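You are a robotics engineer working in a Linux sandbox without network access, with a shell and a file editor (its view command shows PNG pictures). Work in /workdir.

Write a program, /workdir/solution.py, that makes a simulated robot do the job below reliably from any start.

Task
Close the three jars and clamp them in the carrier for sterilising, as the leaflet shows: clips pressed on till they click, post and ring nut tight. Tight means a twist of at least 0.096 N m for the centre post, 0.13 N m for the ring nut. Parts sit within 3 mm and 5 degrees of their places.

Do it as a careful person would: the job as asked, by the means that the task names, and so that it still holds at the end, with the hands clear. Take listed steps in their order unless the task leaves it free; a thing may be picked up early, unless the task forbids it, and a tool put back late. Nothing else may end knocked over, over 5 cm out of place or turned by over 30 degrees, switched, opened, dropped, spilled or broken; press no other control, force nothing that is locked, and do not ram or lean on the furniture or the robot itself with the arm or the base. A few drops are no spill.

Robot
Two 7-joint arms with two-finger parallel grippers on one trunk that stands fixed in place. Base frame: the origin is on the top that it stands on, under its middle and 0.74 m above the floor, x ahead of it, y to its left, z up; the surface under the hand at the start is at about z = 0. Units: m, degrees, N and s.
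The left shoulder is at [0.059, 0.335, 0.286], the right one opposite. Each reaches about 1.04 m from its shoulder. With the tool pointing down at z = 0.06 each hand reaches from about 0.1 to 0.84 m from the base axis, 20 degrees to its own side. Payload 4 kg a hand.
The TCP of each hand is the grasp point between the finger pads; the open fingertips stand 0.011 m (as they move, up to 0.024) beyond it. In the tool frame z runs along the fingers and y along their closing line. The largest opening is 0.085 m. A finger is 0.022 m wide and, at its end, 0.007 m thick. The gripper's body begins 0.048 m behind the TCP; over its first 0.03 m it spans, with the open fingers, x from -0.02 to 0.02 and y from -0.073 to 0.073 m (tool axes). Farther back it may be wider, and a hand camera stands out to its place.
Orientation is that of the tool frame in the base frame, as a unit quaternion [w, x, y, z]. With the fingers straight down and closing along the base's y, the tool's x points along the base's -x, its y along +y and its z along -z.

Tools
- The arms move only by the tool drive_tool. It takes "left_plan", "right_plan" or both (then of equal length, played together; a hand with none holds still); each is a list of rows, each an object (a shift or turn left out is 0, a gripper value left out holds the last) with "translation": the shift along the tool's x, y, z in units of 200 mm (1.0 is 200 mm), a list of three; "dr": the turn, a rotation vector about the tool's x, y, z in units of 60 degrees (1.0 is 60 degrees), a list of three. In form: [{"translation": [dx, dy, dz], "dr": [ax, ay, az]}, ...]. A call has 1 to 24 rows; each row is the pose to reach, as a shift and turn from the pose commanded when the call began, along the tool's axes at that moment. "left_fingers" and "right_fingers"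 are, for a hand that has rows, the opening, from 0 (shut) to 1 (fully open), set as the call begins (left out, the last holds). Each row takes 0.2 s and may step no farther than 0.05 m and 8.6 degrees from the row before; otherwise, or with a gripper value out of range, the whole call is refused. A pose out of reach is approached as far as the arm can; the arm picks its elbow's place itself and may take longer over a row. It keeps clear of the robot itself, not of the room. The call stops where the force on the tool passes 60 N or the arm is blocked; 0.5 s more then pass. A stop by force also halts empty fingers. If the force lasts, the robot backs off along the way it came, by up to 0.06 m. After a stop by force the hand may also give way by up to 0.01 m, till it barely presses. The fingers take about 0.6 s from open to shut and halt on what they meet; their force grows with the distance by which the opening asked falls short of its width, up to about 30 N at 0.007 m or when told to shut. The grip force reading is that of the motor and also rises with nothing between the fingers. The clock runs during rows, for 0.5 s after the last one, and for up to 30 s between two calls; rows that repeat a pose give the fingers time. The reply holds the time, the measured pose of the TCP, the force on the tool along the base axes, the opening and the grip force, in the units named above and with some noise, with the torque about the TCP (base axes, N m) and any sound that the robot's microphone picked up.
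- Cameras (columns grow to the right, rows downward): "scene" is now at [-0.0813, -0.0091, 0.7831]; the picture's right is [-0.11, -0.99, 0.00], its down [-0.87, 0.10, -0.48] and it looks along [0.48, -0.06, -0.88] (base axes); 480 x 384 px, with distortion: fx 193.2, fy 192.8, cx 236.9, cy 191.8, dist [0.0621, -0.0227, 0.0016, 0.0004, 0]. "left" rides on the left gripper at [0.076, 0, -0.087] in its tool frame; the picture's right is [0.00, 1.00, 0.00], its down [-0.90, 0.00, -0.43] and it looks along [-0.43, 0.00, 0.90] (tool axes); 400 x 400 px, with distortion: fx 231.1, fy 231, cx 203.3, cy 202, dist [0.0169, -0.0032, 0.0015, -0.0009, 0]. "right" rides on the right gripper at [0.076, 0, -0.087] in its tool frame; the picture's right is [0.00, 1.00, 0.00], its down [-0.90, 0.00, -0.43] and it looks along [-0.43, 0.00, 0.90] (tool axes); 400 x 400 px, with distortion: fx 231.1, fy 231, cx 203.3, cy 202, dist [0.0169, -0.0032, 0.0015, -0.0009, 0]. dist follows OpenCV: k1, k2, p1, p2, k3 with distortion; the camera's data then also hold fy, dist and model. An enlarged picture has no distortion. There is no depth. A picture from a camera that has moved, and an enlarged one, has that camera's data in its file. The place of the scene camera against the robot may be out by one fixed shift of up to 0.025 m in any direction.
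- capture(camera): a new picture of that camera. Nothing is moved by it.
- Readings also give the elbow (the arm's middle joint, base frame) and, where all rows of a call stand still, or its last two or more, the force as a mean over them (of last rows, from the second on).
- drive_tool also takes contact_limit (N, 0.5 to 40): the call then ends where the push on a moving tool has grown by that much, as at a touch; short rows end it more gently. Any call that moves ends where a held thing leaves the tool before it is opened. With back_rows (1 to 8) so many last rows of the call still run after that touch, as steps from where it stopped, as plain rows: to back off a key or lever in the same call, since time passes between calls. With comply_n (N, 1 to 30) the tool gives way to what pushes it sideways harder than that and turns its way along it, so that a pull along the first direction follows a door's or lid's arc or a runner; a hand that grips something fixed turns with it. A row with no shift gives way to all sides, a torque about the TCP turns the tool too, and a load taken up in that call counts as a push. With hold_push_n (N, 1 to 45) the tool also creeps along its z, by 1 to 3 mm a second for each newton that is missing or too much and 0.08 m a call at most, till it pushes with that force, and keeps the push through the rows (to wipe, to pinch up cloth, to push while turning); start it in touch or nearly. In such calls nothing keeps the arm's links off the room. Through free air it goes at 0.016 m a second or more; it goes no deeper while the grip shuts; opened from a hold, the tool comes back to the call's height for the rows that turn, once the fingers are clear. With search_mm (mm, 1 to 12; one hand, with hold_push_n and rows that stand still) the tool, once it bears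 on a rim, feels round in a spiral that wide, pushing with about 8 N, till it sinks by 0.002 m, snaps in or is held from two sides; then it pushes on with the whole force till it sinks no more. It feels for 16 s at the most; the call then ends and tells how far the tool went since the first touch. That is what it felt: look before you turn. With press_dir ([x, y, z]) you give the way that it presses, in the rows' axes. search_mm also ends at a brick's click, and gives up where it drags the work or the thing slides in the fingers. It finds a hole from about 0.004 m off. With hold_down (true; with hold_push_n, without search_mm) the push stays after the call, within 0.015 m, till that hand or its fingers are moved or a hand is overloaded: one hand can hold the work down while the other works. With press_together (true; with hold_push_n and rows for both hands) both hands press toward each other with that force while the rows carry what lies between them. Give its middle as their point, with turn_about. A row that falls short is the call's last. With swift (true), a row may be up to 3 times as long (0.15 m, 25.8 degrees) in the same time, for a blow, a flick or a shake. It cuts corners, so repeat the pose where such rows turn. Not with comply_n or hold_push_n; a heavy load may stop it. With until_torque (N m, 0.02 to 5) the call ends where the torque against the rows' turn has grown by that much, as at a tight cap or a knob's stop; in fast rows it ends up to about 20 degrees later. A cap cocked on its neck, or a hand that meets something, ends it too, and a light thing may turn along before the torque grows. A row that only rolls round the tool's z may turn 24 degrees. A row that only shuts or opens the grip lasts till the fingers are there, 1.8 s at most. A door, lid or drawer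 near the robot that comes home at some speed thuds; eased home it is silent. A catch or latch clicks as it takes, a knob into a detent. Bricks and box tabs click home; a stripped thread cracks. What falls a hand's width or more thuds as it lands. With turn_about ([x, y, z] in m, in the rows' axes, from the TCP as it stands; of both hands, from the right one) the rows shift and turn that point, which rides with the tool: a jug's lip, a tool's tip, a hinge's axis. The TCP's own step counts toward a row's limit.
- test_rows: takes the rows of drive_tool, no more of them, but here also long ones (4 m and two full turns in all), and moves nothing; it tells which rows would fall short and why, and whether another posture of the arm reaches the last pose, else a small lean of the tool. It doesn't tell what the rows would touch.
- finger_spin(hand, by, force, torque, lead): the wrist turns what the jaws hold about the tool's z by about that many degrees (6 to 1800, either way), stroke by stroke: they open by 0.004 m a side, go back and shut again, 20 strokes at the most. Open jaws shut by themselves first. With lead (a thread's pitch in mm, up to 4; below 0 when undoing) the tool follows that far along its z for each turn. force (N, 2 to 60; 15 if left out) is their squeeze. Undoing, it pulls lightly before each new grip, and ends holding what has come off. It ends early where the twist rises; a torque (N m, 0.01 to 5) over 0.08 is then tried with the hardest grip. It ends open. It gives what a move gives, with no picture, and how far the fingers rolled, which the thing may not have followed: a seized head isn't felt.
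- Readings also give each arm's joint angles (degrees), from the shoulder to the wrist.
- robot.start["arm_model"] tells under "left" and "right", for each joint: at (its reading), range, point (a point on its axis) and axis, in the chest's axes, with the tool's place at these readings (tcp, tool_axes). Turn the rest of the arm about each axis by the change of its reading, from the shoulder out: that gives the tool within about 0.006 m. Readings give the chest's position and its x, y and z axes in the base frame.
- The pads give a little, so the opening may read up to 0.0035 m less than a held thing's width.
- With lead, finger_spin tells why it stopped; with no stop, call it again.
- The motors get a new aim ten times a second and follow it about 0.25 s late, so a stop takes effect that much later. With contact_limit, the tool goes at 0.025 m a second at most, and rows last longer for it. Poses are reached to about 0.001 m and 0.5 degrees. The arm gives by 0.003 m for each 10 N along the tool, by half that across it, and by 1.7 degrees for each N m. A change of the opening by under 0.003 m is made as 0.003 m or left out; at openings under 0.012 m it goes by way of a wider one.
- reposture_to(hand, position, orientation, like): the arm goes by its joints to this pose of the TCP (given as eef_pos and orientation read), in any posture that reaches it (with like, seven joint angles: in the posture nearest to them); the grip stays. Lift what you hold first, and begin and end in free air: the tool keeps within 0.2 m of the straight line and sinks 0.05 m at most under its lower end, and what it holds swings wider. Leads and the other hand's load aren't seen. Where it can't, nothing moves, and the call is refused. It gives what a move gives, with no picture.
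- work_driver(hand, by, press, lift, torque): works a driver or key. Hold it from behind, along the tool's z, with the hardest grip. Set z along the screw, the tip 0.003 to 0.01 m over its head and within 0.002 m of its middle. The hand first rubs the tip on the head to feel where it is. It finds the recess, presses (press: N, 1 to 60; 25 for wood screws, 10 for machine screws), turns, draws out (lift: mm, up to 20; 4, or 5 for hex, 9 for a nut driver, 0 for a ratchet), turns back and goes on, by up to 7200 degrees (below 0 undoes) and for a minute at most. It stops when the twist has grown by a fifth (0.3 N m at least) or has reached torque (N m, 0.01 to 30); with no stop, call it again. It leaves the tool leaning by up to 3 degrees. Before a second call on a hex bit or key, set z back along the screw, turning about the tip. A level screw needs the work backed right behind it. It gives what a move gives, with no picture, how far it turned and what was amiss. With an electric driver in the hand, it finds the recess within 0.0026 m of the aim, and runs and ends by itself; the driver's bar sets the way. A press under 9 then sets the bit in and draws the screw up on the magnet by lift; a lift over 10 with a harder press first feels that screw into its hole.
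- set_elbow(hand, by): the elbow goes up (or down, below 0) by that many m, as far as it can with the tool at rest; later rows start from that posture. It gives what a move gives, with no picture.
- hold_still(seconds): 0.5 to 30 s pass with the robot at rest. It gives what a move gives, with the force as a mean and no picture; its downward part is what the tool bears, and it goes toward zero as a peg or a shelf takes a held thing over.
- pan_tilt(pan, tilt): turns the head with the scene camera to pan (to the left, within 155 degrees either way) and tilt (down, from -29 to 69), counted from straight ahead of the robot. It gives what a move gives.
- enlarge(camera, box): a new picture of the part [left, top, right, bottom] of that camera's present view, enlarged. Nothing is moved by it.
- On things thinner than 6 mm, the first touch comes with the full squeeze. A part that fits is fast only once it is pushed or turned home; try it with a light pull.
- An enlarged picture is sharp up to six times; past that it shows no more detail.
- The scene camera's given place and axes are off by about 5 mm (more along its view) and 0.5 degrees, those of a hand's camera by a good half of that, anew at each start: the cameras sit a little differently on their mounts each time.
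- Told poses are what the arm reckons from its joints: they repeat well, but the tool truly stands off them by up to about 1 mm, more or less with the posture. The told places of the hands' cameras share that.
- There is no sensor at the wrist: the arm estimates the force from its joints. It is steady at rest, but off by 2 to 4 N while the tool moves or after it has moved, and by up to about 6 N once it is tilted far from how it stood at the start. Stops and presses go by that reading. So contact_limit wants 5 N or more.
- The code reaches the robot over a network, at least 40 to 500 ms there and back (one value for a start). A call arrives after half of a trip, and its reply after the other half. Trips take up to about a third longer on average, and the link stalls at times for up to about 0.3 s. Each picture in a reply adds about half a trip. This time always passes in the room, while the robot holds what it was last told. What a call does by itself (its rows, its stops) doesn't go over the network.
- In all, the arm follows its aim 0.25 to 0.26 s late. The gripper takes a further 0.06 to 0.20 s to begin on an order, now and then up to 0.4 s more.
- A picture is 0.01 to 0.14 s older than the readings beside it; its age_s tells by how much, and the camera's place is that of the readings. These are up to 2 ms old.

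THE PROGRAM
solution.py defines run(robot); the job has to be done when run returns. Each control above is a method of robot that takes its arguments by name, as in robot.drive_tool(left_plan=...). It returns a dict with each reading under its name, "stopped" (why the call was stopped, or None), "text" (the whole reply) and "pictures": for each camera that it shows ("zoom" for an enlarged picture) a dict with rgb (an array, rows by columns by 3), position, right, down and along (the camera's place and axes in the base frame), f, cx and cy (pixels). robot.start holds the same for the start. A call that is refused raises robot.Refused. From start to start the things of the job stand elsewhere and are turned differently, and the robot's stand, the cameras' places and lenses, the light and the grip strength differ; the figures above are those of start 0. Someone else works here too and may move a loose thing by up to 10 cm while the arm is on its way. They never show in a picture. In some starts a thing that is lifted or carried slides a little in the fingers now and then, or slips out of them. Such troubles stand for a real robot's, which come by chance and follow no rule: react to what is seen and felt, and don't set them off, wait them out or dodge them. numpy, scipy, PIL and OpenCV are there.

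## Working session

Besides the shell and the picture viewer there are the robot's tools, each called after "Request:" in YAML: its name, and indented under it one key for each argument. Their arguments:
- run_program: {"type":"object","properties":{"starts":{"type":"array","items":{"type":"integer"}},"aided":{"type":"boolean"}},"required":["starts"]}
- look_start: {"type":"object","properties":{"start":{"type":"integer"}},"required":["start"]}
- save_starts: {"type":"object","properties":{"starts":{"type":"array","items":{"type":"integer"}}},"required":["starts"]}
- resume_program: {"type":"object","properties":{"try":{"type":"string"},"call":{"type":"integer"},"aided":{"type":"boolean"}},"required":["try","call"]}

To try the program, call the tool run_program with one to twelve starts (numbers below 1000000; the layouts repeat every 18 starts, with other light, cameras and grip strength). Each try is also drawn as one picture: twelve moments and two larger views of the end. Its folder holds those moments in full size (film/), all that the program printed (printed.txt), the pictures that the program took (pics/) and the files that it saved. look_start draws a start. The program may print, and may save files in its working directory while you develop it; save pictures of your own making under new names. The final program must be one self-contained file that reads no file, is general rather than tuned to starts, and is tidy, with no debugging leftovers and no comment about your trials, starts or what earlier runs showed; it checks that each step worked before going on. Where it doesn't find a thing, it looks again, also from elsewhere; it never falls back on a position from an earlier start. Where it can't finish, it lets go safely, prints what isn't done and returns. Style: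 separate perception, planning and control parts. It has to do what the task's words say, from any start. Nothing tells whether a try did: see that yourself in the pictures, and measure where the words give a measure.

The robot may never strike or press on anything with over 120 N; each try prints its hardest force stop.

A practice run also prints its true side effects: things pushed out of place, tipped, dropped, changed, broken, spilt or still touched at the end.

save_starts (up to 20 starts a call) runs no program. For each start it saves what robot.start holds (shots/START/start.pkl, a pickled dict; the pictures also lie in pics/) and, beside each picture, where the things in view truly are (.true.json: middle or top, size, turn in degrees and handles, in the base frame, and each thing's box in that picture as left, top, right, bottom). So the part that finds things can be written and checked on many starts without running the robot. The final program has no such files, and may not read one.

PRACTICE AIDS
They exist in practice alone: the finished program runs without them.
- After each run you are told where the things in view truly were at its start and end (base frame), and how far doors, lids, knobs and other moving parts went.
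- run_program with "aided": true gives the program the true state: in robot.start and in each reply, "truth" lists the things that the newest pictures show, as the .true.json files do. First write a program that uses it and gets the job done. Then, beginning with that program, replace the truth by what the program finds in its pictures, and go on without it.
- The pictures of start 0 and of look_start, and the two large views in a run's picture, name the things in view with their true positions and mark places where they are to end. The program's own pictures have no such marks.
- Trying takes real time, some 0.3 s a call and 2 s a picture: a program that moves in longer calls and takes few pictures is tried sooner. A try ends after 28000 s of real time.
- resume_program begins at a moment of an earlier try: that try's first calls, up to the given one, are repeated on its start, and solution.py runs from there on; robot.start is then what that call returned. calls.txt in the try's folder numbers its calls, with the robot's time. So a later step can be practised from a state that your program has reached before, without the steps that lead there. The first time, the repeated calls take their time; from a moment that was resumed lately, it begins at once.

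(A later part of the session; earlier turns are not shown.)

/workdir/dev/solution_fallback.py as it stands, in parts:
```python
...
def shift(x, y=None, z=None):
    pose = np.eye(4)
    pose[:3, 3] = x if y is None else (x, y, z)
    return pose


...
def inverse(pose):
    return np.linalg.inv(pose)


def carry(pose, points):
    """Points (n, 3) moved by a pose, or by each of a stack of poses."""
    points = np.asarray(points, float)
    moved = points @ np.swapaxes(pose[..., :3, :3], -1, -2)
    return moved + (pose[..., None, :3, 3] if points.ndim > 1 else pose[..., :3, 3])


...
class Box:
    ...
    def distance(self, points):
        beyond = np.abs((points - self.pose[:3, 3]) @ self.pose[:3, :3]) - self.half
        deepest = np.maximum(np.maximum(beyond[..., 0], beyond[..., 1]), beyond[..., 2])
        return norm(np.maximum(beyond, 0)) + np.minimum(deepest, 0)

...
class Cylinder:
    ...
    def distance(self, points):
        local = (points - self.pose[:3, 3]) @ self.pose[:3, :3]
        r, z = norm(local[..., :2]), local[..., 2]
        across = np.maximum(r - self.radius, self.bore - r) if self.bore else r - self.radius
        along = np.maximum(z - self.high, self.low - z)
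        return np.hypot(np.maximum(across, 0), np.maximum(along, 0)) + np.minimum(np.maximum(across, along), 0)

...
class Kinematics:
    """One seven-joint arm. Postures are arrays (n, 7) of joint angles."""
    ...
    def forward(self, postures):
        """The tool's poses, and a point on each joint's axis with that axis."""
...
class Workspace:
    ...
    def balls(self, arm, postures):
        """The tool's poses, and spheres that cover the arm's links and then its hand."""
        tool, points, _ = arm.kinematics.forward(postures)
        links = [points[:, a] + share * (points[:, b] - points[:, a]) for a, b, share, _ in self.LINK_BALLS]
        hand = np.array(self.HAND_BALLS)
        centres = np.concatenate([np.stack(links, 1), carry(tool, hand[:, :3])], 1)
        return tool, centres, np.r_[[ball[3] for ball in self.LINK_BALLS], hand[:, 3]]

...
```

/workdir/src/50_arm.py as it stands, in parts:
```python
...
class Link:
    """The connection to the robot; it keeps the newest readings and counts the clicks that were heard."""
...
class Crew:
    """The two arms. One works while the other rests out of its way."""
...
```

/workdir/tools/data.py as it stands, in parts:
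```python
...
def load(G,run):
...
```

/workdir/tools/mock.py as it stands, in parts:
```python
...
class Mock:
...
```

```bash
cd /workdir && grep -H -E "leant|struck|brushed|bumped" runs/0[12]*/log.txt | sed -E 's/ +/ /g; s/runs.//; s/.log.txt//; s/F \[.*g [0-9.]+//' | cut -c1-170 | head -30; cat tools/pc2.py | head -50
```

```text
019_start0:[491|1072s] . drive r 24 [435.1 -29.8 182.4]  ['the right upper arm leant on something, up to 15 N', 'stops so far: 1, the hardest at 77 N']
021_start14:[826|1828s] . drive r 24 [ 388.3 -230.5 141.1]  ['the right upper arm leant on something, up to 37 N', 'hardest press of base, trunk or arm so far: 36 N', 'st
021_start4:[275|554s] . drive r 2 [ 188.6 -586. 211.3]  ['the right upper arm leant on something, up to 57 N', 'hardest press of base, trunk or arm so far: 54 N', 'stops 
021_start4:[276|571s] . drive r 1 [ 188.6 -586.4 250.6]  ['the right upper arm leant on something, up to 10 N', 'hardest press of base, trunk or arm so far: 54 N', 'stops
022_start14:[210|504s] . drive r 24 [ 454.8 -187.7 215.6]  ['the right upper arm leant on something, up to 33 N', 'hardest press of base, trunk or arm so far: 33 N', 'sto
022_start14:[211|507s] . drive r 12 [ 464.3 -180.7 252.1]  ['the right upper arm leant on something, up to 51 N', 'hardest press of base, trunk or arm so far: 50 N', 'sto
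025_start54:[778|1366s] . drive r 4 [ 367. -265. 139.2]  ['the right upper arm leant on something, up to 45 N', 'hardest press of base, trunk or arm so far: 38 N', 'stops
025_start61:[836|1484s] . repos r 0 [ 353.1 -291.7 98.2]  ['the right upper arm leant on something, up to 49 N', 'hardest press of base, trunk or arm so far: 41 N', 'stop
025_start70:[747|1295s] . drive r 4 [ 375.4 -312. 201.8]  ['the right upper arm leant on something, up to 61 N', 'hardest press of base, trunk or arm so far: 60 N', 'stop
025_start70:[1092|1848s] . drive r 12 [ 301.9 -160.8 121.7]  ['the right upper arm leant on something, up to 71 N', 'hardest press of base, trunk or arm so far: 62 N', 's
"""A planning scene in which all seats before a kind are filled."""
import sys; sys.path.insert(0,'/workdir/tools')
from plancheck import *
np.set_printoptions(precision=1,suppress=True,linewidth=200)
def setup(layout,kind,filled=0,src=None):
    board,poses=src or pickle.load(open(f'/workdir/runs/013_start{18+layout}/poses.pkl','rb'))
    m=mock.Mock(layout,G); crew=Crew(Link(m),board); sp=crew.space
    carrier=Part(CARRIER,board@CARRIER_ON_BOARD); carrier.fitted=True
    sp.parts=[carrier]+[Part(K[n],p) for n,p in poses]+[Part(STICKS,p) for n,p in poses if n=='seal']
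    for arm in sorted(crew.arms,key=lambda a:a.side): crew.send_to_rest(arm)
    for seat in assembly(carrier):
        if seat.kind is kind:
            if not filled: return crew,sp,Planner(sp),seat
            filled-=1
        loose=sp.loose(seat.kind)
        if loose and seat.kind is not kind: sp.parts.remove(loose[0])
        seat.part=Part(seat.kind,seat.poses()[0]); seat.part.fitted=True; sp.parts.append(seat.part)
def why(crew,pl,part,grips=None):
    sp=crew.space
    print('part',part.kind.name,pp(inverse(sp.board)@part.pose))
    part.pose=spun_level(part)
    for arm in crew.arms:
        for i,g in enumerate(grips or GRIPS[part.kind]):
            tool=part.pose@g.pose
            if pitch(tool)<65 and abs(tool[2,1])<0.6:
                room=pl.grip_room(part,g,tool); st=arm.router.stances(tool)
                if room>-0.002: print(' ',arm.side[0],i,'w%.0f pitch %.0f slope %.0f az %.0f room %.1f stances %d'%(g.width*1e3,pitch(tool),np.degrees(np.arcsin(tool[2,1])),bearing(-tool[:3,2]),room*1e3,len(st[0])),'cost %.0f'%st[1].min() if len(st[0]) else '',bool(pl.usable(arm,tool[None])[0]))
def limit(sp,part,g,tool):
    out=[]
    for w,tools in ((g.width,[tool,lifted(tool,0.02)]),(g.opening,[backed_off(tool,b) for b in (0,0.015,0.03,BACK_OFF)])):
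        load=empty_hand(w); tools=np.array(tools); c=carry(tools,load.corners)
        for i,s in enumerate(sp.furniture+sp.ground):
            d=s.distance(c).min(0)+(0.002 if i>=len(sp.furniture) else -0.002); out.append((d.min(),'f%d/h%d'%(i,d.argmin()//8)))
        for o in sp.standing([part]):
            out.append((nearest(load.solids,carry(inverse(tools)@o.pose,o.kind.surface)).min(),o.kind.name))
    d,n=min(out); return '%.1f %s'%(d*1e3,n)
def arm_limit(sp,arm,tool):
    P=arm.kinematics.postures(tool)
    if not len(P): return 'noIK'
    slack=arm.kinematics.slack(P); room=sp.arm_room(arm,P); ok=slack>8
    if not ok.any(): return 'slack %.0f j%d'%(slack.max(),np.minimum(P-arm.kinematics.low,arm.kinematics.high-P)[slack.argmax()].argmin()+1)
    q=P[ok][room[ok].argmax()]; _,c,r=sp.balls(arm,q[None]); c=c[0]; n=len(sp.LINK_BALLS); out=[]
    for i,s in enumerate(sp.furniture): d=s.distance(c[:n])-r[:n]; out.append((d.min(),'f%d/b%d'%(i,d.argmin())))
    d=nearest(sp.columns,c[7:])-r[7:]; out.append((d.min(),'col/b%d'%(7+d.argmin())))
    o=[a for a in sp.arms if a is not arm][0]; d=norm(c[:,None]-sp.balls(o,(o.rest_posture if arm.resting else o.posture)[None])[1][0])-r-r[:,None]-0.02; out.append((d.min(),'other b%d-%d'%np.unravel_index(d.argmin(),d.shape)))
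    d=norm(c[n:,None]-c[None,:4])-r[:4]-r[n:,None]; out.append((d.min(),'own'))
    d,w=min(out); return '%.0f(%.0f) %s'%(room[ok].max()*1e3,d*1e3,w)
def show(crew,sp,pl,part,n=6,least=-1):
    print(part.kind.name,pp(inverse(sp.board)@part.pose),carry(inverse(sp.board),part.middle())*1e3,'axes',part.pose[:3,:3].T.round(2).tolist())
    R=[]; part.pose=spun_level(part)
```

```bash
cd /workdir && cat > tools/hits.py <<'EOF'
from st import *
import re
def moves(run):
    f=open(f'/workdir/runs/{run}/moves.pkl','rb'); out={}
    while True:
        try: c,name,k,b,a=pickle.load(f); out[c]=(name,k,b,a)
        except EOFError: return out
if __name__=='__main__':
  for run,call in (('025_start54',778),('025_start61',836),('025_start70',747),('025_start70',1092),('022_start14',210),('022_start14',211),('021_start14',826)):
    ss=sorted(int(f.split('state')[-1][:-4]) for f in glob.glob(f'/workdir/runs/{run}/state*.pkl'))
    S=pickle.load(open(f'/workdir/runs/{run}/state{([s for s in ss if s<call] or ss)[-1]}.pkl','rb'))
    m=mock.Mock(int(run.split('start')[1])%18,G); crew=Crew(Link(m),S['board']); sp=crew.space; arm=crew.arms[1]
    arm.kinematics=Kinematics(S['model']['right'],shift(0,0,0.2859))
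    name,k,b,a=moves(run)[call]
    print(run,call,name,'board',S['board'][:2,3]*1e3)
    for tag,q in (('before',b),('after',a)):
        q=np.array(q['right_joint angles']); _,c,r=sp.balls(arm,q[None]); c=c[0]; pts=arm.kinematics.forward(q[None])[1][0]
        out=[]
        for i,s in enumerate(sp.furniture+[sp.towel]): d=s.distance(c[:11])-r[:11]; out.append((round(d.min()*1e3),'f%d/b%d'%(i,d.argmin())))
        print('  ',tag,q,'shoulder',carry(inverse(sp.board),pts[1])*1e3,'elbow',carry(inverse(sp.board),pts[3])*1e3,sorted(out)[:3])
EOF
cd tools && python3 hits.py
```

```text
025_start54 778 drive_tool board [365.  -54.5]
   before [  33.5   13.2    3.5  135.    37.9   30.  -101.8] shoulder [-302.5 -279.4  285.9] elbow [-221.9 -226.4  695.4] [(70, 'f4/b0'), (84, 'f3/b0'), (94, 'f13/b0')]
   after [ -9.3  17.3 -26.2 124.9  12.6  39.3 -43.4] shoulder [-306.3 -280.2  285.9] elbow [-185.7 -300.9  688.5] [(-1, 'f4/b4'), (15, 'f3/b4'), (33, 'f5/b4')]
025_start61 836 reposture_to board [314.5 -55. ]
   before [ -6.6  22.5  -9.4 129.9   7.9  28.2  50.5] shoulder [-255.  -280.5  285.9] elbow [ -95.9 -298.9  675. ] [(17, 'f3/b4'), (22, 'f4/b2'), (38, 'f5/b4')]
   after [ -7.6  26.1 -17.8 122.2   8.9  42.4  69.7] shoulder [-255.1 -280.5  285.9] elbow [ -73.3 -304.9  664.6] [(11, 'f3/b4'), (21, 'f4/b2'), (36, 'f5/b4')]
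025_start70 747 drive_tool board [365.2 -55.5]
   before [ 16.5  12.1 -18.9 116.8  22.6  56.4  66.9] shoulder [-303.5 -279.8  285.9] elbow [-220.8 -255.6  697.7] [(45, 'f4/b4'), (61, 'f3/b4'), (78, 'f5/b4')]
   after [ -8.1  20.  -20.2 106.6  10.7  69.1  96.4] shoulder [-305.8 -280.   285.9] elbow [-165.4 -300.3  682. ] [(0, 'f4/b4'), (16, 'f3/b4'), (35, 'f5/b4')]
025_start70 1092 drive_tool board [365.2 -55.5]
   before [ 69.   32.7 -14.8 123.   41.1  35.3 -25.5] shoulder [-300.1 -276.6  285.9] elbow [-219.   -65.7  640.8] [(21, 'f1/b8'), (106, 'f4/b0'), (112, 'f2/b4')]
   after [ -9.3  31.3 -61.8 125.9  38.9  47.9  52.4] shoulder [-305.9 -280.   285.9] elbow [ -95.4 -317.7  648.3] [(-2, 'f3/b4'), (10, 'f4/b2'), (25, 'f13/b4')]
022_start14 210 drive_tool board [365.1 -55.8]
   before [ -7.8  10.8 -16.4 119.1 -18.4  33.3  24. ] shoulder [-305.4 -279.9  285.9] elbow [-229.2 -290.5  699.6] [(12, 'f4/b4'), (27, 'f3/b4'), (43, 'f5/b4')]
   after [-13.6  15.8 -22.3 113.3 -21.6  42.4  47.4] shoulder [-306.  -279.8  285.9] elbow [-197.  -306.5  691.5] [(-6, 'f4/b4'), (10, 'f3/b4'), (27, 'f5/b4')]
022_start14 211 drive_tool board [365.1 -55.8]
   before [-13.6  15.8 -22.3 113.3 -21.6  42.4  47.4] shoulder [-306.  -279.8  285.9] elbow [-197.  -306.5  691.5] [(-6, 'f4/b4'), (10, 'f3/b4'), (27, 'f5/b4')]
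   after [-10.1  17.3 -22.2 101.5 -13.9  56.7  45.9] shoulder [-305.6 -279.9  285.9] elbow [-184.9 -301.7  688.4] [(-2, 'f4/b4'), (14, 'f3/b4'), (33, 'f5/b4')]Traceback (most recent call last):
  File "/workdir/tools/hits.py", line 14, in <module>
    name,k,b,a=moves(run)[call]
               ~~~~~^^^^^
  File "/workdir/tools/hits.py", line 4, in moves
    f=open(f'/workdir/runs/{run}/moves.pkl','rb'); out={}
FileNotFoundError: [Errno 2] No such file or directory: '/workdir/runs/021_start14/moves.pkl'
```

```bash
cd /workdir; ls; wc -l src/*; cat src/40_kin.py src/42_space.py
```

```text
build.sh
dev
pics
runs
shots
solution.py
src
start0
tools
v
    36 src/00_head.py
   229 src/10_geometry.py
    90 src/20_parts.py
   114 src/30_picture.py
   128 src/32_fit.py
   209 src/34_search.py
   107 src/40_kin.py
   380 src/42_space.py
    52 src/44_views.py
   100 src/46_grips.py
   258 src/48_moves.py
   204 src/50_arm.py
   318 src/60_lookout.py
   153 src/70_handler.py
   181 src/80_job.py
    12 src/90_run.py
  2571 total
# ======================================================================================
# Planning: the arm
# ======================================================================================

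def skew(v):
    return np.cross(np.eye(3), v)


def about(axis, angles):
    """Rotation matrices about one axis, for an array of angles in radians."""
    k = skew(axis)
    return np.eye(3) + np.sin(angles)[..., None, None] * k + (1 - np.cos(angles))[..., None, None] * (k @ k)


class Kinematics:
    """One seven-joint arm. Postures are arrays (n, 7) of joint angles."""

    def __init__(self, model, chest):
        self.rest = np.array(model["at"])
        self.low, self.high = np.array(model["range"]).T
        self.points = carry(chest, model["point"])
        self.axes = unit(np.array(model["axis"]) @ chest[:3, :3].T)
        self.tool = chest @ frame(model["tcp"], *model["tool_axes"][1:])
        upright, points, axes = (part[0] for part in self.forward(np.zeros((1, 7))))
        self.upright = upright[:3, :3]
        self.signs = np.sign(axes.sum(1))
        self.shoulder = points[1]
        self.lengths = norm(np.diff([points[1], points[3], points[5], upright[:3, 3]], axis=0))

    def forward(self, postures):
        """The tool's poses, and a point on each joint's axis with that axis."""
        angles = np.radians(postures - self.rest)
        rot, origin = np.tile(np.eye(3), (len(angles), 1, 1)), np.zeros((len(angles), 3))
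        points, axes = [], []
        for joint, (point, axis) in enumerate(zip(self.points, self.axes)):
            points.append(rot @ point + origin)
            axes.append(rot @ axis)
            rot = rot @ about(axis, angles[:, joint])
            origin = points[-1] - rot @ point
        poses = np.tile(np.eye(4), (len(angles), 1, 1))
        poses[:, :3, :3], poses[:, :3, 3] = rot, origin
        return poses @ self.tool, np.stack(points, 1), np.stack(axes, 1)

    def nudge(self, postures, target):
        """The least joint motion towards a pose, and how far off the tool was before it."""
        tool, points, axes = self.forward(postures)
        spin = np.cross(tool[:, :3, :3], target[..., :3, :3], axis=-2).sum(-1) / 2
        error = np.c_[target[..., :3, 3] - tool[:, :3, 3], spin]
        levers = np.concatenate([np.cross(axes, tool[:, None, :3, 3] - points), axes], -1)
        weights = np.linalg.solve(np.swapaxes(levers, 1, 2) @ levers + 2e-5 * np.eye(6), error[..., None])
        return postures + np.degrees(levers @ weights)[..., 0], norm(error)

    def follow(self, postures, path):
        """How the arm, from each posture, takes a path of poses: (n, rows, 7), and whether it can."""
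        trace, able = [], np.ones(len(postures), bool)
        for target in path:
            before = postures
            for _ in range(3):
                postures, error = self.nudge(postures, target)
            able &= (error < 0.003) & (np.abs(postures - before).max(1) < 35)
            trace.append(postures)
        return np.stack(trace, 1), able

    def slack(self, postures):
        """The distance to the nearest joint stop."""
        return np.minimum(postures - self.low, self.high - postures).min(-1)

    def roll_room(self, posture, way):
        """How far the last joint can still turn the tool about its z, one way (1) or the other (-1)."""
        return self.high[6] - posture[6] if way * self.axes[6] @ self.tool[:3, 2] > 0 else posture[6] - self.low[6]

    def within_reach(self, poses):
        """Whether the elbow can bend and stretch far enough for each of a stack of poses."""
        upper, fore, hand = self.lengths
        span = norm(poses[:, :3, 3] - hand * poses[:, :3, 2] - self.shoulder)
        bend = np.degrees(np.arccos(np.clip((span ** 2 - upper ** 2 - fore ** 2) / (2 * upper * fore), -1, 1)))
        return (bend > self.low[3] + 15) & (bend < self.high[3] - 7)

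    def postures(self, target, swivel_step=12):
        """A spread of postures that reach a pose."""
        upper, fore, hand = self.lengths
        reach = target[:3, 3] - hand * target[:3, 2] - self.shoulder
        span = norm(reach)
        if not abs(upper - fore) < span < upper + fore:
            return np.zeros((0, 7))
        along = (span ** 2 + upper ** 2 - fore ** 2) / (2 * span)
        across = frame(self.shoulder, Z, reach)[:3, :2]
        swivel = np.radians(np.arange(-90, 91, swivel_step))
        elbow = along * unit(reach) + np.sqrt(upper ** 2 - along ** 2) * np.c_[np.sin(swivel), np.cos(swivel)] @ across.T
        found = []
        for shoulder_side, wrist_side in itertools.product((1, -1), repeat=2):
            rot, angles = np.tile(np.eye(3), (len(elbow), 1, 1)), []
            for link, side in ((elbow, shoulder_side), (reach - elbow, 1), (target[:3, 2], wrist_side)):
                x, y, z = np.einsum("nji,nj->in", rot, np.broadcast_to(unit(link), elbow.shape))
                angles += [np.arctan2(side * y, side * x), side * np.arccos(np.clip(z, -1, 1))]
                rot = rot @ about(Z, angles[-2]) @ about(Y, angles[-1])
            rest = np.swapaxes(rot, 1, 2) @ target[:3, :3] @ self.upright.T
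            angles.append(np.arctan2(rest[:, 1, 0], rest[:, 0, 0]))
            found.append(np.degrees(angles).T * self.signs)
        found = np.concatenate(found)
        found = found[self.slack(found) > -3]
        for _ in range(4):
            found, error = self.nudge(found, target)
        return found[(error < 0.001) & (self.slack(found) > 0)]



# ======================================================================================
# Planning: free space and routes
# ======================================================================================

FULL_OPENING = 0.085
SIDE_WALL = -0.388


def fingertip(opening):
    """How far the fingertips stand beyond the TCP; they swing forward as they close."""
    link = 57.15 * MM
    sine = opening / (2 * link) - 0.094
    return 11 * MM + link * (np.sqrt(1 - sine ** 2) - 0.759)


def hand_solids(opening):
    """The gripper with its camera and wrist, in the tool frame."""
    half, tip = opening / 2 / MM, fingertip(opening) / MM
    solids = [block(*extents) for extents in (
        ((-25, 25), (-40, 40), (-48, -75)), ((-39, 39), (-42, 42), (-72, -300)), ((-60, 0), (-20, 20), (-80, -140)),
        ((50, 102), (-26, 26), (-76, -135)), ((0, 88), (-47, 47), (-130, -200)))]
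    for side in (1, -1):
        solids += [block((-width, width), (side * inner, side * outer), zs) for width, inner, outer, zs in (
            (11, half, half + 7.5, (tip, tip - 38)), (8, half, half + 14, (tip - 4, tip - 34)),
            (15, half + 1, half + 34, (tip - 31, tip - 48)), (20, half + 2, max(half + 34, 60), (tip - 44, -60)),
            (20, 0, max(half + 34, 69), (-48, -105)))]
        knuckle, root = np.array([[0, side * (half + 7.5), tip - 44.5], [0, side * 13.2, -77.5]]) * MM
        solids.append(block((-19.5, 19.5), (-6, 6), (-5, 57), frame(knuckle, Y, root - knuckle)))
    return solids


def towel_solid(board):
    return Box((-0.305, 0), (-0.415, -0.45), (0.42, 0.75), board)


def booth_solids(board):
    """The furniture round the work board, whose frame lies on the table under the board's middle."""
    leaflet = board @ shift(0.155, 0, 0) @ turn(Y, 36)
    return [Box((-0.21, 0.45), (SIDE_WALL, -0.42), (0, 1.0), board),
            Box((-0.21, -0.16), (-0.372, -0.425), (0, 1.0), board),  # its front post
            Box((-0.64, 0), (-0.405, -0.455), (0.705, 0.765), board),  # towel rail
            Box((-0.64, -0.58), (-0.41, -0.45), (0.71, 1.5), board),  # its stay
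            Box((0.35, 0.45), (-0.44, 0.65), (0, 1.0), board),  # back wall
            Box((0.29, 0.45), (0.53, 0.66), (0, 1.0), board),  # its left post
            Box((0.29, 0.45), (-0.36, -0.44), (0, 1.0), board),  # its right post
            Box((-0.30, 0.45), (-0.46, 0.65), (0.96, 1.1), board),  # roof
            Box((0, 0.2), (-0.39, 0.075), (0, 0.34), leaflet),
            Box((0.01, 0.26), (0.37, 0.62), (0, 0.08), board)]  # cloth


MAST = [Box((-0.15, 0.07), (-0.055, 0.055), (0, 0.06)), Box((-0.2, 0.04), (-0.04, 0.04), (0, 0.9)),
        Box((-0.28, -0.02), (-0.12, 0.12), (0.72, 1.0))]


class Load:
    """What a hand is like as it moves: its opening, and the part in it with its pose in the tool frame.

    origin is where the part was taken from; seen is the hold as the hand's camera makes it out, and with what clarity.
    """

    def __init__(self, opening, part=None, hold=None, origin=None):
        self.opening, self.part, self.hold, self.origin = opening, part, hold, origin
        self.seen, self.clarity = hold, 0.0
        self.solids = hand_solids(opening)
        self.corners = np.concatenate([solid.corners() for solid in self.solids])
        self.cargo = carry(hold, part.kind.outline) if part else np.zeros((0, 3))

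    def slid(self, seen):
        """The load after its part has slid to where it is now seen."""
        load = Load(self.opening, self.part, seen @ inverse(self.seen) @ self.hold, self.origin)
        load.seen, load.clarity = seen, self.clarity
        return load

    def lowest(self, tools):
        """The height of the lowest point of hand and cargo at each of a stack of tool poses."""
        return (tools[:, 2, :3] @ np.r_[self.corners, self.cargo].T).min(1) + tools[:, 2, 3]


@functools.cache
def empty_hand(opening):
    return Load(opening)


def softened(room):
    """The clearance from something that is better avoided, but need not be: it gets tight, but never blocked."""
    return np.where(room < 0.01, 0.005 + 0.005 * np.exp(np.minimum(room - 0.01, 0) / 0.02), room)


class Workspace:
    """Everything that an arm has to keep clear of."""

    LINK_BALLS = [(1, 3, share, 0.058) for share in (0.25, 0.45, 0.65, 0.85)] + [(1, 3, 1.0, 0.072)] \
        + [(3, 5, share, 0.052) for share in (0.25, 0.5, 0.75)] + [(3, 5, 1.0, 0.06), (5, 6, 0.5, 0.047), (5, 6, 1.0, 0.044)]
    HAND_BALLS = [(0, 0, -0.1, 0.055), (0, 0, -0.02, 0.055), (0, 0.04, -0.06, 0.04), (0, -0.04, -0.06, 0.04),
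                  (0.08, 0, -0.11, 0.055)]

    def __init__(self, arms, board):
        self.arms, self.parts = arms, []
        self.columns = [Cylinder(radius, heights, pose=shift(arm.kinematics.shoulder))
                        for arm in arms for radius, heights in ((49, (-300, -70)), (66, (-70, 55)))]
        self.furnish(board)

    def furnish(self, board):
        self.board, self.towel = board, towel_solid(board)
        self.furniture = MAST + booth_solids(board)
        self.ground = [Box((-1.2, 1.2), (-1.4, 1.4), (-1, 0)), Box(*BOARD.extents, board)]

    def in_booth(self, points):
        """Whether points lie ahead of the trunk and on this side of the wall."""
        return (points[..., 0] > 0.09) & (carry(inverse(self.board), points)[..., 1] > SIDE_WALL)

    def aside(self, arm, points):
        """How far points lie from the middle of the board towards an arm's own side."""
        return arm.sign * carry(inverse(self.board), points)[..., 1]

    def arms_for(self, point, busy=None):
        """Both arms, the handier for a point first; near the middle that is the one at work."""
        return sorted(self.arms, key=lambda arm: 0.24 * (arm is not busy if busy else arm.resting) - self.aside(arm, point))

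    def settled(self, kind, pose):
        """A measured pose, made level and set on the ground where it is nearly so."""
        middle, axis = carry(pose, kind.middle), max(pose[:3, :3].T, key=lambda axis: abs(axis[2]))
        axis = axis * np.sign(axis[2])
        if 0.01 < angle_between(axis, Z) < 2 and (kind.period or abs(pose[2, 2]) > 0.9):
            pose = turned_about(pose, middle, np.cross(axis, Z), angle_between(axis, Z))
        height = nearest(self.ground, carry(pose, kind.surface)).min()
        if kind is SEAL and height > STICK_HEIGHT / 2:
            height -= STICK_HEIGHT
        return shift(0, 0, -height) @ pose if abs(height) < 3 * MM else pose

    def solids(self, without=()):
        return [solid for part in self.standing(without) for solid in part.placed(part.kind.solids)]

    def landing(self, kind, pose):
        """Where a part would land that fell straight down from a pose."""
        solids = self.ground + self.solids()
        while (room := nearest(solids, carry(pose, kind.outline)).min()) > 1 * MM:
            pose = shift(0, 0, -room) @ pose
        return pose

    def furniture_room(self, points, radii=0.0):
        return np.minimum(nearest(self.furniture, points) - radii, softened(self.towel.distance(points) - radii))

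    def balls(self, arm, postures):
        """The tool's poses, and spheres that cover the arm's links and then its hand."""
        tool, points, _ = arm.kinematics.forward(postures)
        links = [points[:, a] + share * (points[:, b] - points[:, a]) for a, b, share, _ in self.LINK_BALLS]
        hand = np.array(self.HAND_BALLS)
        centres = np.concatenate([np.stack(links, 1), carry(tool, hand[:, :3])], 1)
        return tool, centres, np.r_[[ball[3] for ball in self.LINK_BALLS], hand[:, 3]]

    def arm_room(self, arm, postures):
        """The clearance of the arm's links from the furniture and the parts, and of all of it from the robot.

        A resting arm sets out only after the other has gone to rest, so that is where it has to expect it.
        """
        _, centres, radii = self.balls(arm, postures)
        count = len(self.LINK_BALLS)
        solids = self.ground + [part.bounds() for part in self.standing()]
        room = np.min([(nearest(solids, centres[:, :count]) - radii[:count]).min(1),
                       self.furniture_room(centres[:, :count], radii[:count]).min(1),
                       (nearest(self.columns, centres[:, 7:]) - radii[7:]).min(1)], axis=0)
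        for other in self.arms:
            if other is not arm:
                posture = other.rest_posture if arm.resting else other.posture
                spacing = norm(centres[:, :, None] - self.balls(other, posture[None])[1][0])
                room = np.minimum(room, (spacing - radii - radii[:, None]).min((1, 2)) - 0.02)
        own = norm(centres[:, count:, None] - centres[:, None, :4]) - radii[:4] - radii[count:, None]
        return np.minimum(room, own.min((1, 2)))

    def clutter(self):
        """The height to which loose parts may reach. They can be anywhere, so the hands cross the table above it."""
        fitted = [part.kind for part in self.parts if part.fitted or part.held]
        return BOARD_TOP + max([kind.extents[2, 1] for kind in STOCK if fitted.count(kind) < STOCK[kind]], default=0)

    def standing(self, without=()):
        return [part for part in self.parts if not (part.held or part.lost or part in without)]

    def loose(self, *kinds):
        return [part for part in self.standing() if part.kind in kinds and not part.fitted]

    def hand_room(self, tools, load, without=()):
        """The clearance of the hand alone at each of a stack of tool poses; the ground and what is fitted need less."""
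        corners = carry(tools, load.corners)
        room = np.minimum(self.furniture_room(corners) - 2 * MM, nearest(self.ground, corners) + 2 * MM).min(1)
        for part in self.standing(without):
            kind, local = part.kind, inverse(tools) @ part.pose
            near = np.flatnonzero(nearest(load.solids, carry(local, kind.middle)) < kind.radius + 0.03)
            for points in (kind.outline, kind.surface):
                if len(near):
                    distance = nearest(load.solids, carry(local[near], points)).min(1)
                    room[near] = np.minimum(room[near], distance + 1.5 * MM * part.fitted)
                    near = near[(distance > 0) & (distance < 0.01 + 0.12 * kind.radius)]
        return np.minimum(room, 0.03)

    def cargo_room(self, tools, load):
        if not load.part:
            return np.full(len(tools), np.inf)
        points = carry(tools, load.cargo)
        return np.minimum(nearest(self.ground + self.solids(), points), self.furniture_room(points)).min(1)

    def room(self, arm, postures, load, floor=-1.0):
        tools = arm.kinematics.forward(postures)[0]
        return np.min([self.arm_room(arm, postures), self.hand_room(tools, load), self.cargo_room(tools, load),
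                       softened(load.lowest(tools) - floor)], axis=0)


def keeps_clear(room, margin):
    """Whether a way keeps a margin. It may begin or end with less, if it gets no worse than there."""
    if room.min() >= margin:
        return True
    tight = np.flatnonzero(room < margin)
    lead = tight[tight == np.arange(len(tight))]
    tail = tight[tight == len(room) - len(tight) + np.arange(len(tight))]
    return (len(np.union1d(lead, tail)) == len(tight)
            and all(room[run].min() > min(room[end], room[-1]) - 2 * MM for run, end in ((lead, 0), (tail, -1)) if len(run)))


def easiest(stances, start):
    """The least cost of getting from a posture into one of some stances, and that stance."""
    postures, costs = stances
    costs = costs + np.abs(postures - start).max(1)
    return (costs.min(), postures[costs.argmin()]) if len(costs) else (np.inf, None)


class Router:
    """Finds ways for one arm. A route is a list of ("rows", poses) and ("joints", posture)."""

    MARGIN = 0.012
    SWING_MARGIN = 0.018
    WEIGHTS = np.array([1, 1, 0.8, 0.8, 0.4, 0.4, 0.1])
    SLACK = 7
    LIFTS = np.array([0, 0.03, 0.06, 0.1, 0.14, 0.2])

    def __init__(self, arm, space):
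        self.arm, self.space, self.kinematics = arm, space, arm.kinematics
        self.random, self.refused = np.random.default_rng(0), []

    def able_for(self, postures, legs):
        """The cost of starting the short straight legs of a job from each posture; infinite if it fails."""
        if not len(postures):
            return np.zeros(0)
        trace, able = self.kinematics.follow(postures, polyline([legs[0], *legs], step=0.03))
        room = self.space.arm_room(self.arm, trace.reshape(-1, 7)).reshape(trace.shape[:2]).min(1)
        slack = self.kinematics.slack(trace).min(1)
        cost = 3 * np.maximum(0, 25 - slack) + 3000 * np.maximum(0, 0.035 - room) + 100 * (postures[:, 5] < -10)
        return np.where(able & (slack > self.SLACK) & (room > 0.005), cost, np.inf)

    def can_follow(self, legs):
        return np.isfinite(self.able_for(self.kinematics.postures(legs[0]), legs)).any()

    def stances(self, pose):
        """A few postures that reach a pose with some room to spare, and what each of them costs."""
        postures = self.kinematics.postures(pose, swivel_step=18)
        if not len(postures):
            return postures, np.zeros(0)
        slack, room = self.kinematics.slack(postures), self.space.arm_room(self.arm, postures)
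        costs = 3 * np.maximum(0, 25 - slack) + 3000 * np.maximum(0, 0.035 - room) + 100 * (postures[:, 5] < -10)
        good = (slack > self.SLACK + 1) & (room > 0.006)
        return postures[good], costs[good]

    @staticmethod
    def raised(pose, height):
        return shift(0, 0, max(0, height - pose[2, 3])) @ pose

    def straight(self, start, path, load):
        """The posture in which a path of poses ends, or None if it is not free."""
        trace, able = self.kinematics.follow(start[None], path)
        trace = np.r_[start[None], trace[0]]
        slack = self.kinematics.slack(trace)
        if not able[0] or slack.min() < min(self.SLACK, slack[0] - 0.5):
            return None
        share = np.array([0, 1 / 3, 2 / 3])[:, None]
        fine = np.r_[(trace[:-1, None] + share * np.diff(trace, axis=0)[:, None]).reshape(-1, 7), trace[-1:]]
        return trace[-1] if keeps_clear(self.space.room(self.arm, fine, load), self.MARGIN) else None

    def sure_rows(self, path):
        """How many rows of a path the arm may take at once: near things, a straight shoulder or wrist makes it wayward."""
        start = self.arm.posture[None]
        trace = np.r_[start, self.kinematics.follow(start, path)[0][0]]
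        room = self.space.arm_room(self.arm, trace)
        if room.min() < min(3 * MM, room[0] - 3 * MM):
            return 0
        return 4 if room.min() < 0.07 and np.abs(trace[:, [1, 5]]).min() < 18 else 24

    def by_rows(self, legs, load):
        here, goal = self.arm.aim, legs[0]
        lowest = min(here[2, 3], goal[2, 3])
        if norm(here[:2, 3] - goal[:2, 3]) > 0.05:
            across = line(here, goal)
            lowest = max(lowest, self.space.clutter() + self.MARGIN + (across[:, 2, 3] - load.lowest(across)).max())
        options = []
        for extra, height in itertools.product((0, -1, 1), lowest + self.LIFTS):
            top, over = self.raised(here, height), self.raised(goal, height)
            rise = line(here, top) if height > here[2, 3] else []
            fall = line(over, goal) if height > goal[2, 3] else []
            options.append(np.array([*rise, *line(top, over, extra_turns=extra), *fall]))
        for path in sorted(options, key=lambda path: len(path) + 100 * path[:, 2, 3].max()):
            end = self.straight(self.arm.posture, path, load) if len(path) < 70 else None
            if end is not None and self.able_for(end[None], legs)[0] < 110:
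                return [("rows", path)]
        return None

    def swing_room(self, a, b, load):
        """Postures on the way of a joint move, and the clearance in each."""
        postures = np.linspace(a, b, int(np.abs(b - a).max() / 3) + 2)
        room = self.space.room(self.arm, postures, load, self.space.clutter())
        for posture in self.refused:
            room[np.abs(postures - posture).max(1) < 10] = 0
        return postures, room

    def swing_is_free(self, a, b, load):
        return keeps_clear(self.swing_room(a, b, load)[1], self.SWING_MARGIN)

    def swings(self, start, goal, load, patience):
        """Postures that lead from start to goal by free joint moves (two random trees that meet)."""
        if self.swing_is_free(start, goal, load):
            return [goal]
        trees = [[[start]], [[goal]]]
        for attempt in range(patience):
            aim = start + self.random.uniform() * (goal - start) + self.random.normal(0, min(30 + attempt, 80), 7)
            aim = np.clip(aim, self.kinematics.low + 10, self.kinematics.high - 10)
            ends = []
            for tree in trees[::1 if attempt % 2 else -1]:
                way = min(tree, key=lambda way: norm((way[-1] - aim) * self.WEIGHTS))
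                reached = self.free_stretch(way[-1], aim, load)
                if reached is None:
                    break
                tree.append(way + [reached])
                ends.append(aim := reached)
            if len(ends) == 2 and np.allclose(*ends):
                return self.shortened(trees[0][-1] + trees[1][-1][-2::-1], load)
        return None

    def free_stretch(self, a, b, load):
        """The farthest posture on the way from a to b that a free joint move reaches, if it is worth the move."""
        postures, room = self.swing_room(a, b, load)
        tight = np.flatnonzero(room < min(room[0] - 0.5 * MM, self.SWING_MARGIN))
        good = np.flatnonzero(room[:tight[0] if len(tight) else None] > self.SWING_MARGIN + 2 * MM)
        return postures[good[-1]] if len(good) and good[-1] > 2 else None

    def shortened(self, postures, load):
        for _ in range(8 * len(postures)):
            first, last = np.sort(self.random.uniform(0, len(postures) - 1, 2))
            i, j = int(first), int(last)
            a = postures[i] + (first - i) * (postures[i + 1] - postures[i])
            b = postures[j] + (last - j) * (postures[j + 1] - postures[j])
            if j - i > 1 and self.swing_room(a, b, load)[1].min() > self.SWING_MARGIN:
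                postures = postures[:i + 1] + [a, b] + postures[j + 1:]
        kept = [0]
        while kept[-1] < len(postures) - 1:
            kept.append(next((j for j in range(len(postures) - 1, kept[-1] + 1, -1)
                              if self.swing_is_free(postures[kept[-1]], postures[j], load)), kept[-1] + 1))
        return [postures[index] for index in kept[1:]]

    def by_joints(self, legs, load, patience=40):
        start, route = self.arm.posture, []
        for height in (height for height in (0.25, 0.2, 0.15, 0.1) if height > self.arm.aim[2, 3] + 0.015):
            path = line(self.arm.aim, self.raised(self.arm.aim, height))
            end = self.straight(start, path, load)
            if end is not None and self.space.room(self.arm, end[None], load)[0] > self.SWING_MARGIN:
                start, route = end, [("rows", path)]
                break
        for lift in (0.25, 0.0):
            above = self.raised(legs[0], lift)
            descent = line(above, legs[0])
            postures = self.kinematics.postures(above)
            cost = self.able_for(postures, [above, *legs]) + np.abs(postures - start).max(1)
            for index in np.argsort(cost)[:4]:
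                if np.isfinite(cost[index]) and self.straight(postures[index], descent, load) is not None:
                    swings = self.swings(start, postures[index], load, patience)
                    if swings:
                        return route + [("joints", posture) for posture in swings] + [("rows", descent)]
        return None

    def route(self, legs, load, patience=40):
        """A way to the first of some poses, arriving in a posture that can go on through the others."""
        return self.by_rows(legs, load) or self.by_joints(legs, load, patience)
```

```bash
cd /workdir; cat src/50_arm.py; cat tools/hits.py
```

```text
# ======================================================================================
# Control: one arm
# ======================================================================================

def read_pose(position, orientation):
    pose = shift(position)
    pose[:3, :3] = Rotation.from_quat(np.roll(orientation, -1)).as_matrix()
    return pose


class Link:
    """The connection to the robot; it keeps the newest readings and counts the clicks that were heard."""

    def __init__(self, robot):
        self.robot, self.readings, self.at_rest, self.clicks = robot, robot.start, True, 0

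    def call(self, name, **arguments):
        try:
            reply = getattr(self.robot, name)(**arguments)
        except self.robot.Refused as refusal:
            raise Unreachable(f"{name} was refused: {refusal}") from refusal
        self.clicks += "snap" in reply["text"]
        if "left_eef_pos" in reply:
            self.readings, self.at_rest = reply, name == "hold_still"
        return reply

    def settle(self):
        """Lets the arms come fully to rest, so that the readings stay true."""
        if not self.at_rest:
            self.call("hold_still", seconds=0.5)


class Arm:
    """Moves one arm. aim is the pose last commanded, tool the pose last measured."""

    MAX_ROWS = 24

    def __init__(self, link, side):
        self.link, self.side, self.sign = link, side, 1 if side == "left" else -1
        start = link.robot.start
        chest = frame(start["chest position"], *start["chest axes"][1:])
        self.kinematics = Kinematics(start["arm_model"][side], chest)
        self.aim = self.tool
        self.load = Load(FULL_OPENING)
        self.camera = Camera(start["pictures"][side], self.tool)
        self.router, self.resting, self.rest_posture = None, False, self.posture

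    def reading(self, name):
        return np.array(self.link.readings[f"{self.side}_{name}"])

    @property
    def tool(self):
        return read_pose(self.reading("eef_pos"), self.reading("orientation"))

    @property
    def posture(self):
        return self.reading("joint angles")

    @property
    def opening(self):
        return float(self.reading("opening"))

    def holds(self, width):
        """Whether the fingers press on something of about this width."""
        return -4.5 * MM < self.opening - width < 3 * MM and self.reading("gripper_force") > 8

    def drive(self, poses, opening=None, **options):
        """Runs through poses as rows, till the arm is stopped or falls short, and returns the last reply."""
        for first in range(0, len(poses), self.MAX_ROWS):
            batch = poses[first:first + self.MAX_ROWS]
            options[f"{self.side}_plan"] = [
                {"translation": (carry(inverse(self.aim), pose[:3, 3]) / 0.2).tolist(),
                 "dr": (turn_vector(self.aim, pose) / 60).tolist()} for pose in batch]
            if opening is not None:
                options[f"{self.side}_fingers"] = float(np.clip(opening / FULL_OPENING, 0, 1))
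            reply = self.link.call("drive_tool", **options)
            self.aim = batch[-1]
            distance, angle = gap(self.aim, self.tool)
            if reply["stopped"] or "hold_push_n" in options or distance > 4 * MM or angle > 2:
                self.aim = self.tool
                break
        return reply

    def move(self, pose, step=0.04, settle=0, **options):
        return self.drive(list(line(self.aim, pose, step)) + [pose] * settle, **options)

    def stay(self, rows=2, **options):
        return self.drive([self.aim] * rows, **options)

    def wind(self, point, angle, step, lead=0.0, **options):
        """Turns the tool clockwise round the vertical through a point, by step in each row, sinking by lead for each turn."""
        angles = np.linspace(0, angle, int(np.ceil(abs(angle) / step)) + 1)[1:]
        return self.drive([lifted(turned_about(self.aim, point, -Z, turned), -lead * turned / 360) for turned in angles], **options)

    def spin(self, angle, lead, **options):
        """Spins a round thing between the fingers; returns the angle and whether its twist ended that."""
        reply = self.link.call("finger_spin", hand=self.side, by=angle, force=20, lead=np.sign(angle) * lead / MM, **options)
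        self.aim = self.tool
        return reply["fingers rolled"], bool(reply["stopped"])

    def swing(self, posture):
        """Goes to a posture by the joints, in stretches short enough to be taken as planned. Tells if it got there."""
        start = self.posture
        count = int(np.abs((posture - start) * [1, 1, 1, 1, 1, 1, 0.25]).max() / 35) + 1
        for between in np.linspace(start, posture, count + 1)[1:]:
            pose = self.kinematics.forward(between[None])[0][0]
            quaternion = np.roll(Rotation.from_matrix(pose[:3, :3]).as_quat(), 1)
            try:
                reply = self.link.call("reposture_to", hand=self.side, position=pose[:3, 3].tolist(),
                                       orientation=quaternion.tolist(), like=between.tolist())
            except Unreachable:
                self.router.refused.append(between)
                return False
            self.aim = self.tool if reply["stopped"] else pose
            if reply["stopped"]:
                self.router.refused.append(between)
                raise Setback(f"the {self.side} arm was stopped: {reply['stopped']}")
            if np.abs(self.posture - between).max() > 20:
                return False
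        return True

    def glide(self, path):
        """Goes along a path of poses, as long as the rest of it stays free. Tells if it got to the end."""
        while len(path):
            rows = self.router.sure_rows(path)
            if rows and (stopped := self.drive(path[:rows])["stopped"]):
                raise Setback(f"the {self.side} arm was stopped: {stopped}")
            if not rows or gap(self.aim, path[:rows][-1])[0] > 6 * MM:
                return False
            path = path[rows:]
        return True

    def travel(self, plan):
        """Follows the route that plan gives, and asks for a new one where the arm does not move as foreseen."""
        for _ in range(4):
            route = plan()
            if not route:
                break
            if all(self.swing(where) if how == "joints" else self.glide(where) for how, where in route):
                return
        raise Unreachable(f"there is no free way for the {self.side} arm")

    def go(self, *legs, patience=40):
        """Goes to the first pose, in a posture from which the others can be reached in turn."""
        self.travel(lambda: self.router.route(legs, self.load, patience))

    def true_up(self, pose):
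        """Takes out the small error with which the arm has come to rest."""
        self.link.settle()
        distance, angle = gap(pose, self.tool)
        if distance > 0.9 * MM or angle > 0.8:
            self.aim = self.tool
            self.move(pose, settle=1)

    def set_opening(self, opening):
        self.stay(1, opening=opening)
        self.load = Load(opening)

    def close_on(self, width):
        """Closes the fingers on something of this width, and tells whether they hold it."""
        self.stay(1, opening=max(width - 0.015, 0))
        return self.holds(width)

    def shoot(self, target, radius):
        """A picture of a ball round a point, from where the hand is."""
        self.link.settle()
        reply = self.link.call("enlarge", camera=self.side, box=self.camera.window(self.tool, target, radius))
        return Picture(reply["pictures"]["zoom"], self.camera, self.tool, hand_solids(self.opening))

    def view(self, target, radius, height, **wishes):
        """Brings the camera to a good place for a picture of a ball round a point, and takes it."""
        poses = list(itertools.islice(view_poses(self, target, radius, height, **wishes), 6))
        ways = list(itertools.product((self.router.by_rows, self.router.by_joints), poses))
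        self.travel(lambda: next(filter(None, (way([pose], self.load) for way, pose in ways)), None))
        return self.shoot(target, radius)


class Crew:
    """The two arms. One works while the other rests out of its way."""

    RESTS = {"left": shift(0.08, 0.42, 0.33) @ turn(Z, 150) @ DOWN, "right": shift(0.17, -0.26, 0.44) @ turn(Z, 180) @ DOWN}

    def __init__(self, link, board):
        self.arms = [Arm(link, side) for side in self.RESTS]
        self.space = Workspace(self.arms, board)
        for arm in self.arms:
            arm.router = Router(arm, self.space)

    def at_work(self):
        return min(self.arms, key=lambda arm: arm.resting)

    def send_to_rest(self, arm):
        if not arm.resting:
            arm.go(self.space.board @ self.RESTS[arm.side], patience=600)
            arm.resting, arm.rest_posture = True, arm.posture

    def call_on(self, arm):
        for other in self.arms:
            if other is not arm:
                self.send_to_rest(other)
        arm.resting = False
        return arm


from st import *
import re
def moves(run):
    f=open(f'/workdir/runs/{run}/moves.pkl','rb'); out={}
    while True:
        try: c,name,k,b,a=pickle.load(f); out[c]=(name,k,b,a)
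        except EOFError: return out
if __name__=='__main__':
  for run,call in (('025_start54',778),('025_start61',836),('025_start70',747),('025_start70',1092),('022_start14',210),('022_start14',211),('021_start14',826)):
    ss=sorted(int(f.split('state')[-1][:-4]) for f in glob.glob(f'/workdir/runs/{run}/state*.pkl'))
    S=pickle.load(open(f'/workdir/runs/{run}/state{([s for s in ss if s<call] or ss)[-1]}.pkl','rb'))
    m=mock.Mock(int(run.split('start')[1])%18,G); crew=Crew(Link(m),S['board']); sp=crew.space; arm=crew.arms[1]
    arm.kinematics=Kinematics(S['model']['right'],shift(0,0,0.2859))
    name,k,b,a=moves(run)[call]
    print(run,call,name,'board',S['board'][:2,3]*1e3)
    for tag,q in (('before',b),('after',a)):
        q=np.array(q['right_joint angles']); _,c,r=sp.balls(arm,q[None]); c=c[0]; pts=arm.kinematics.forward(q[None])[1][0]
        out=[]
        for i,s in enumerate(sp.furniture+[sp.towel]): d=s.distance(c[:11])-r[:11]; out.append((round(d.min()*1e3),'f%d/b%d'%(i,d.argmin())))
        print('  ',tag,q,'shoulder',carry(inverse(sp.board),pts[1])*1e3,'elbow',carry(inverse(sp.board),pts[3])*1e3,sorted(out)[:3])
```

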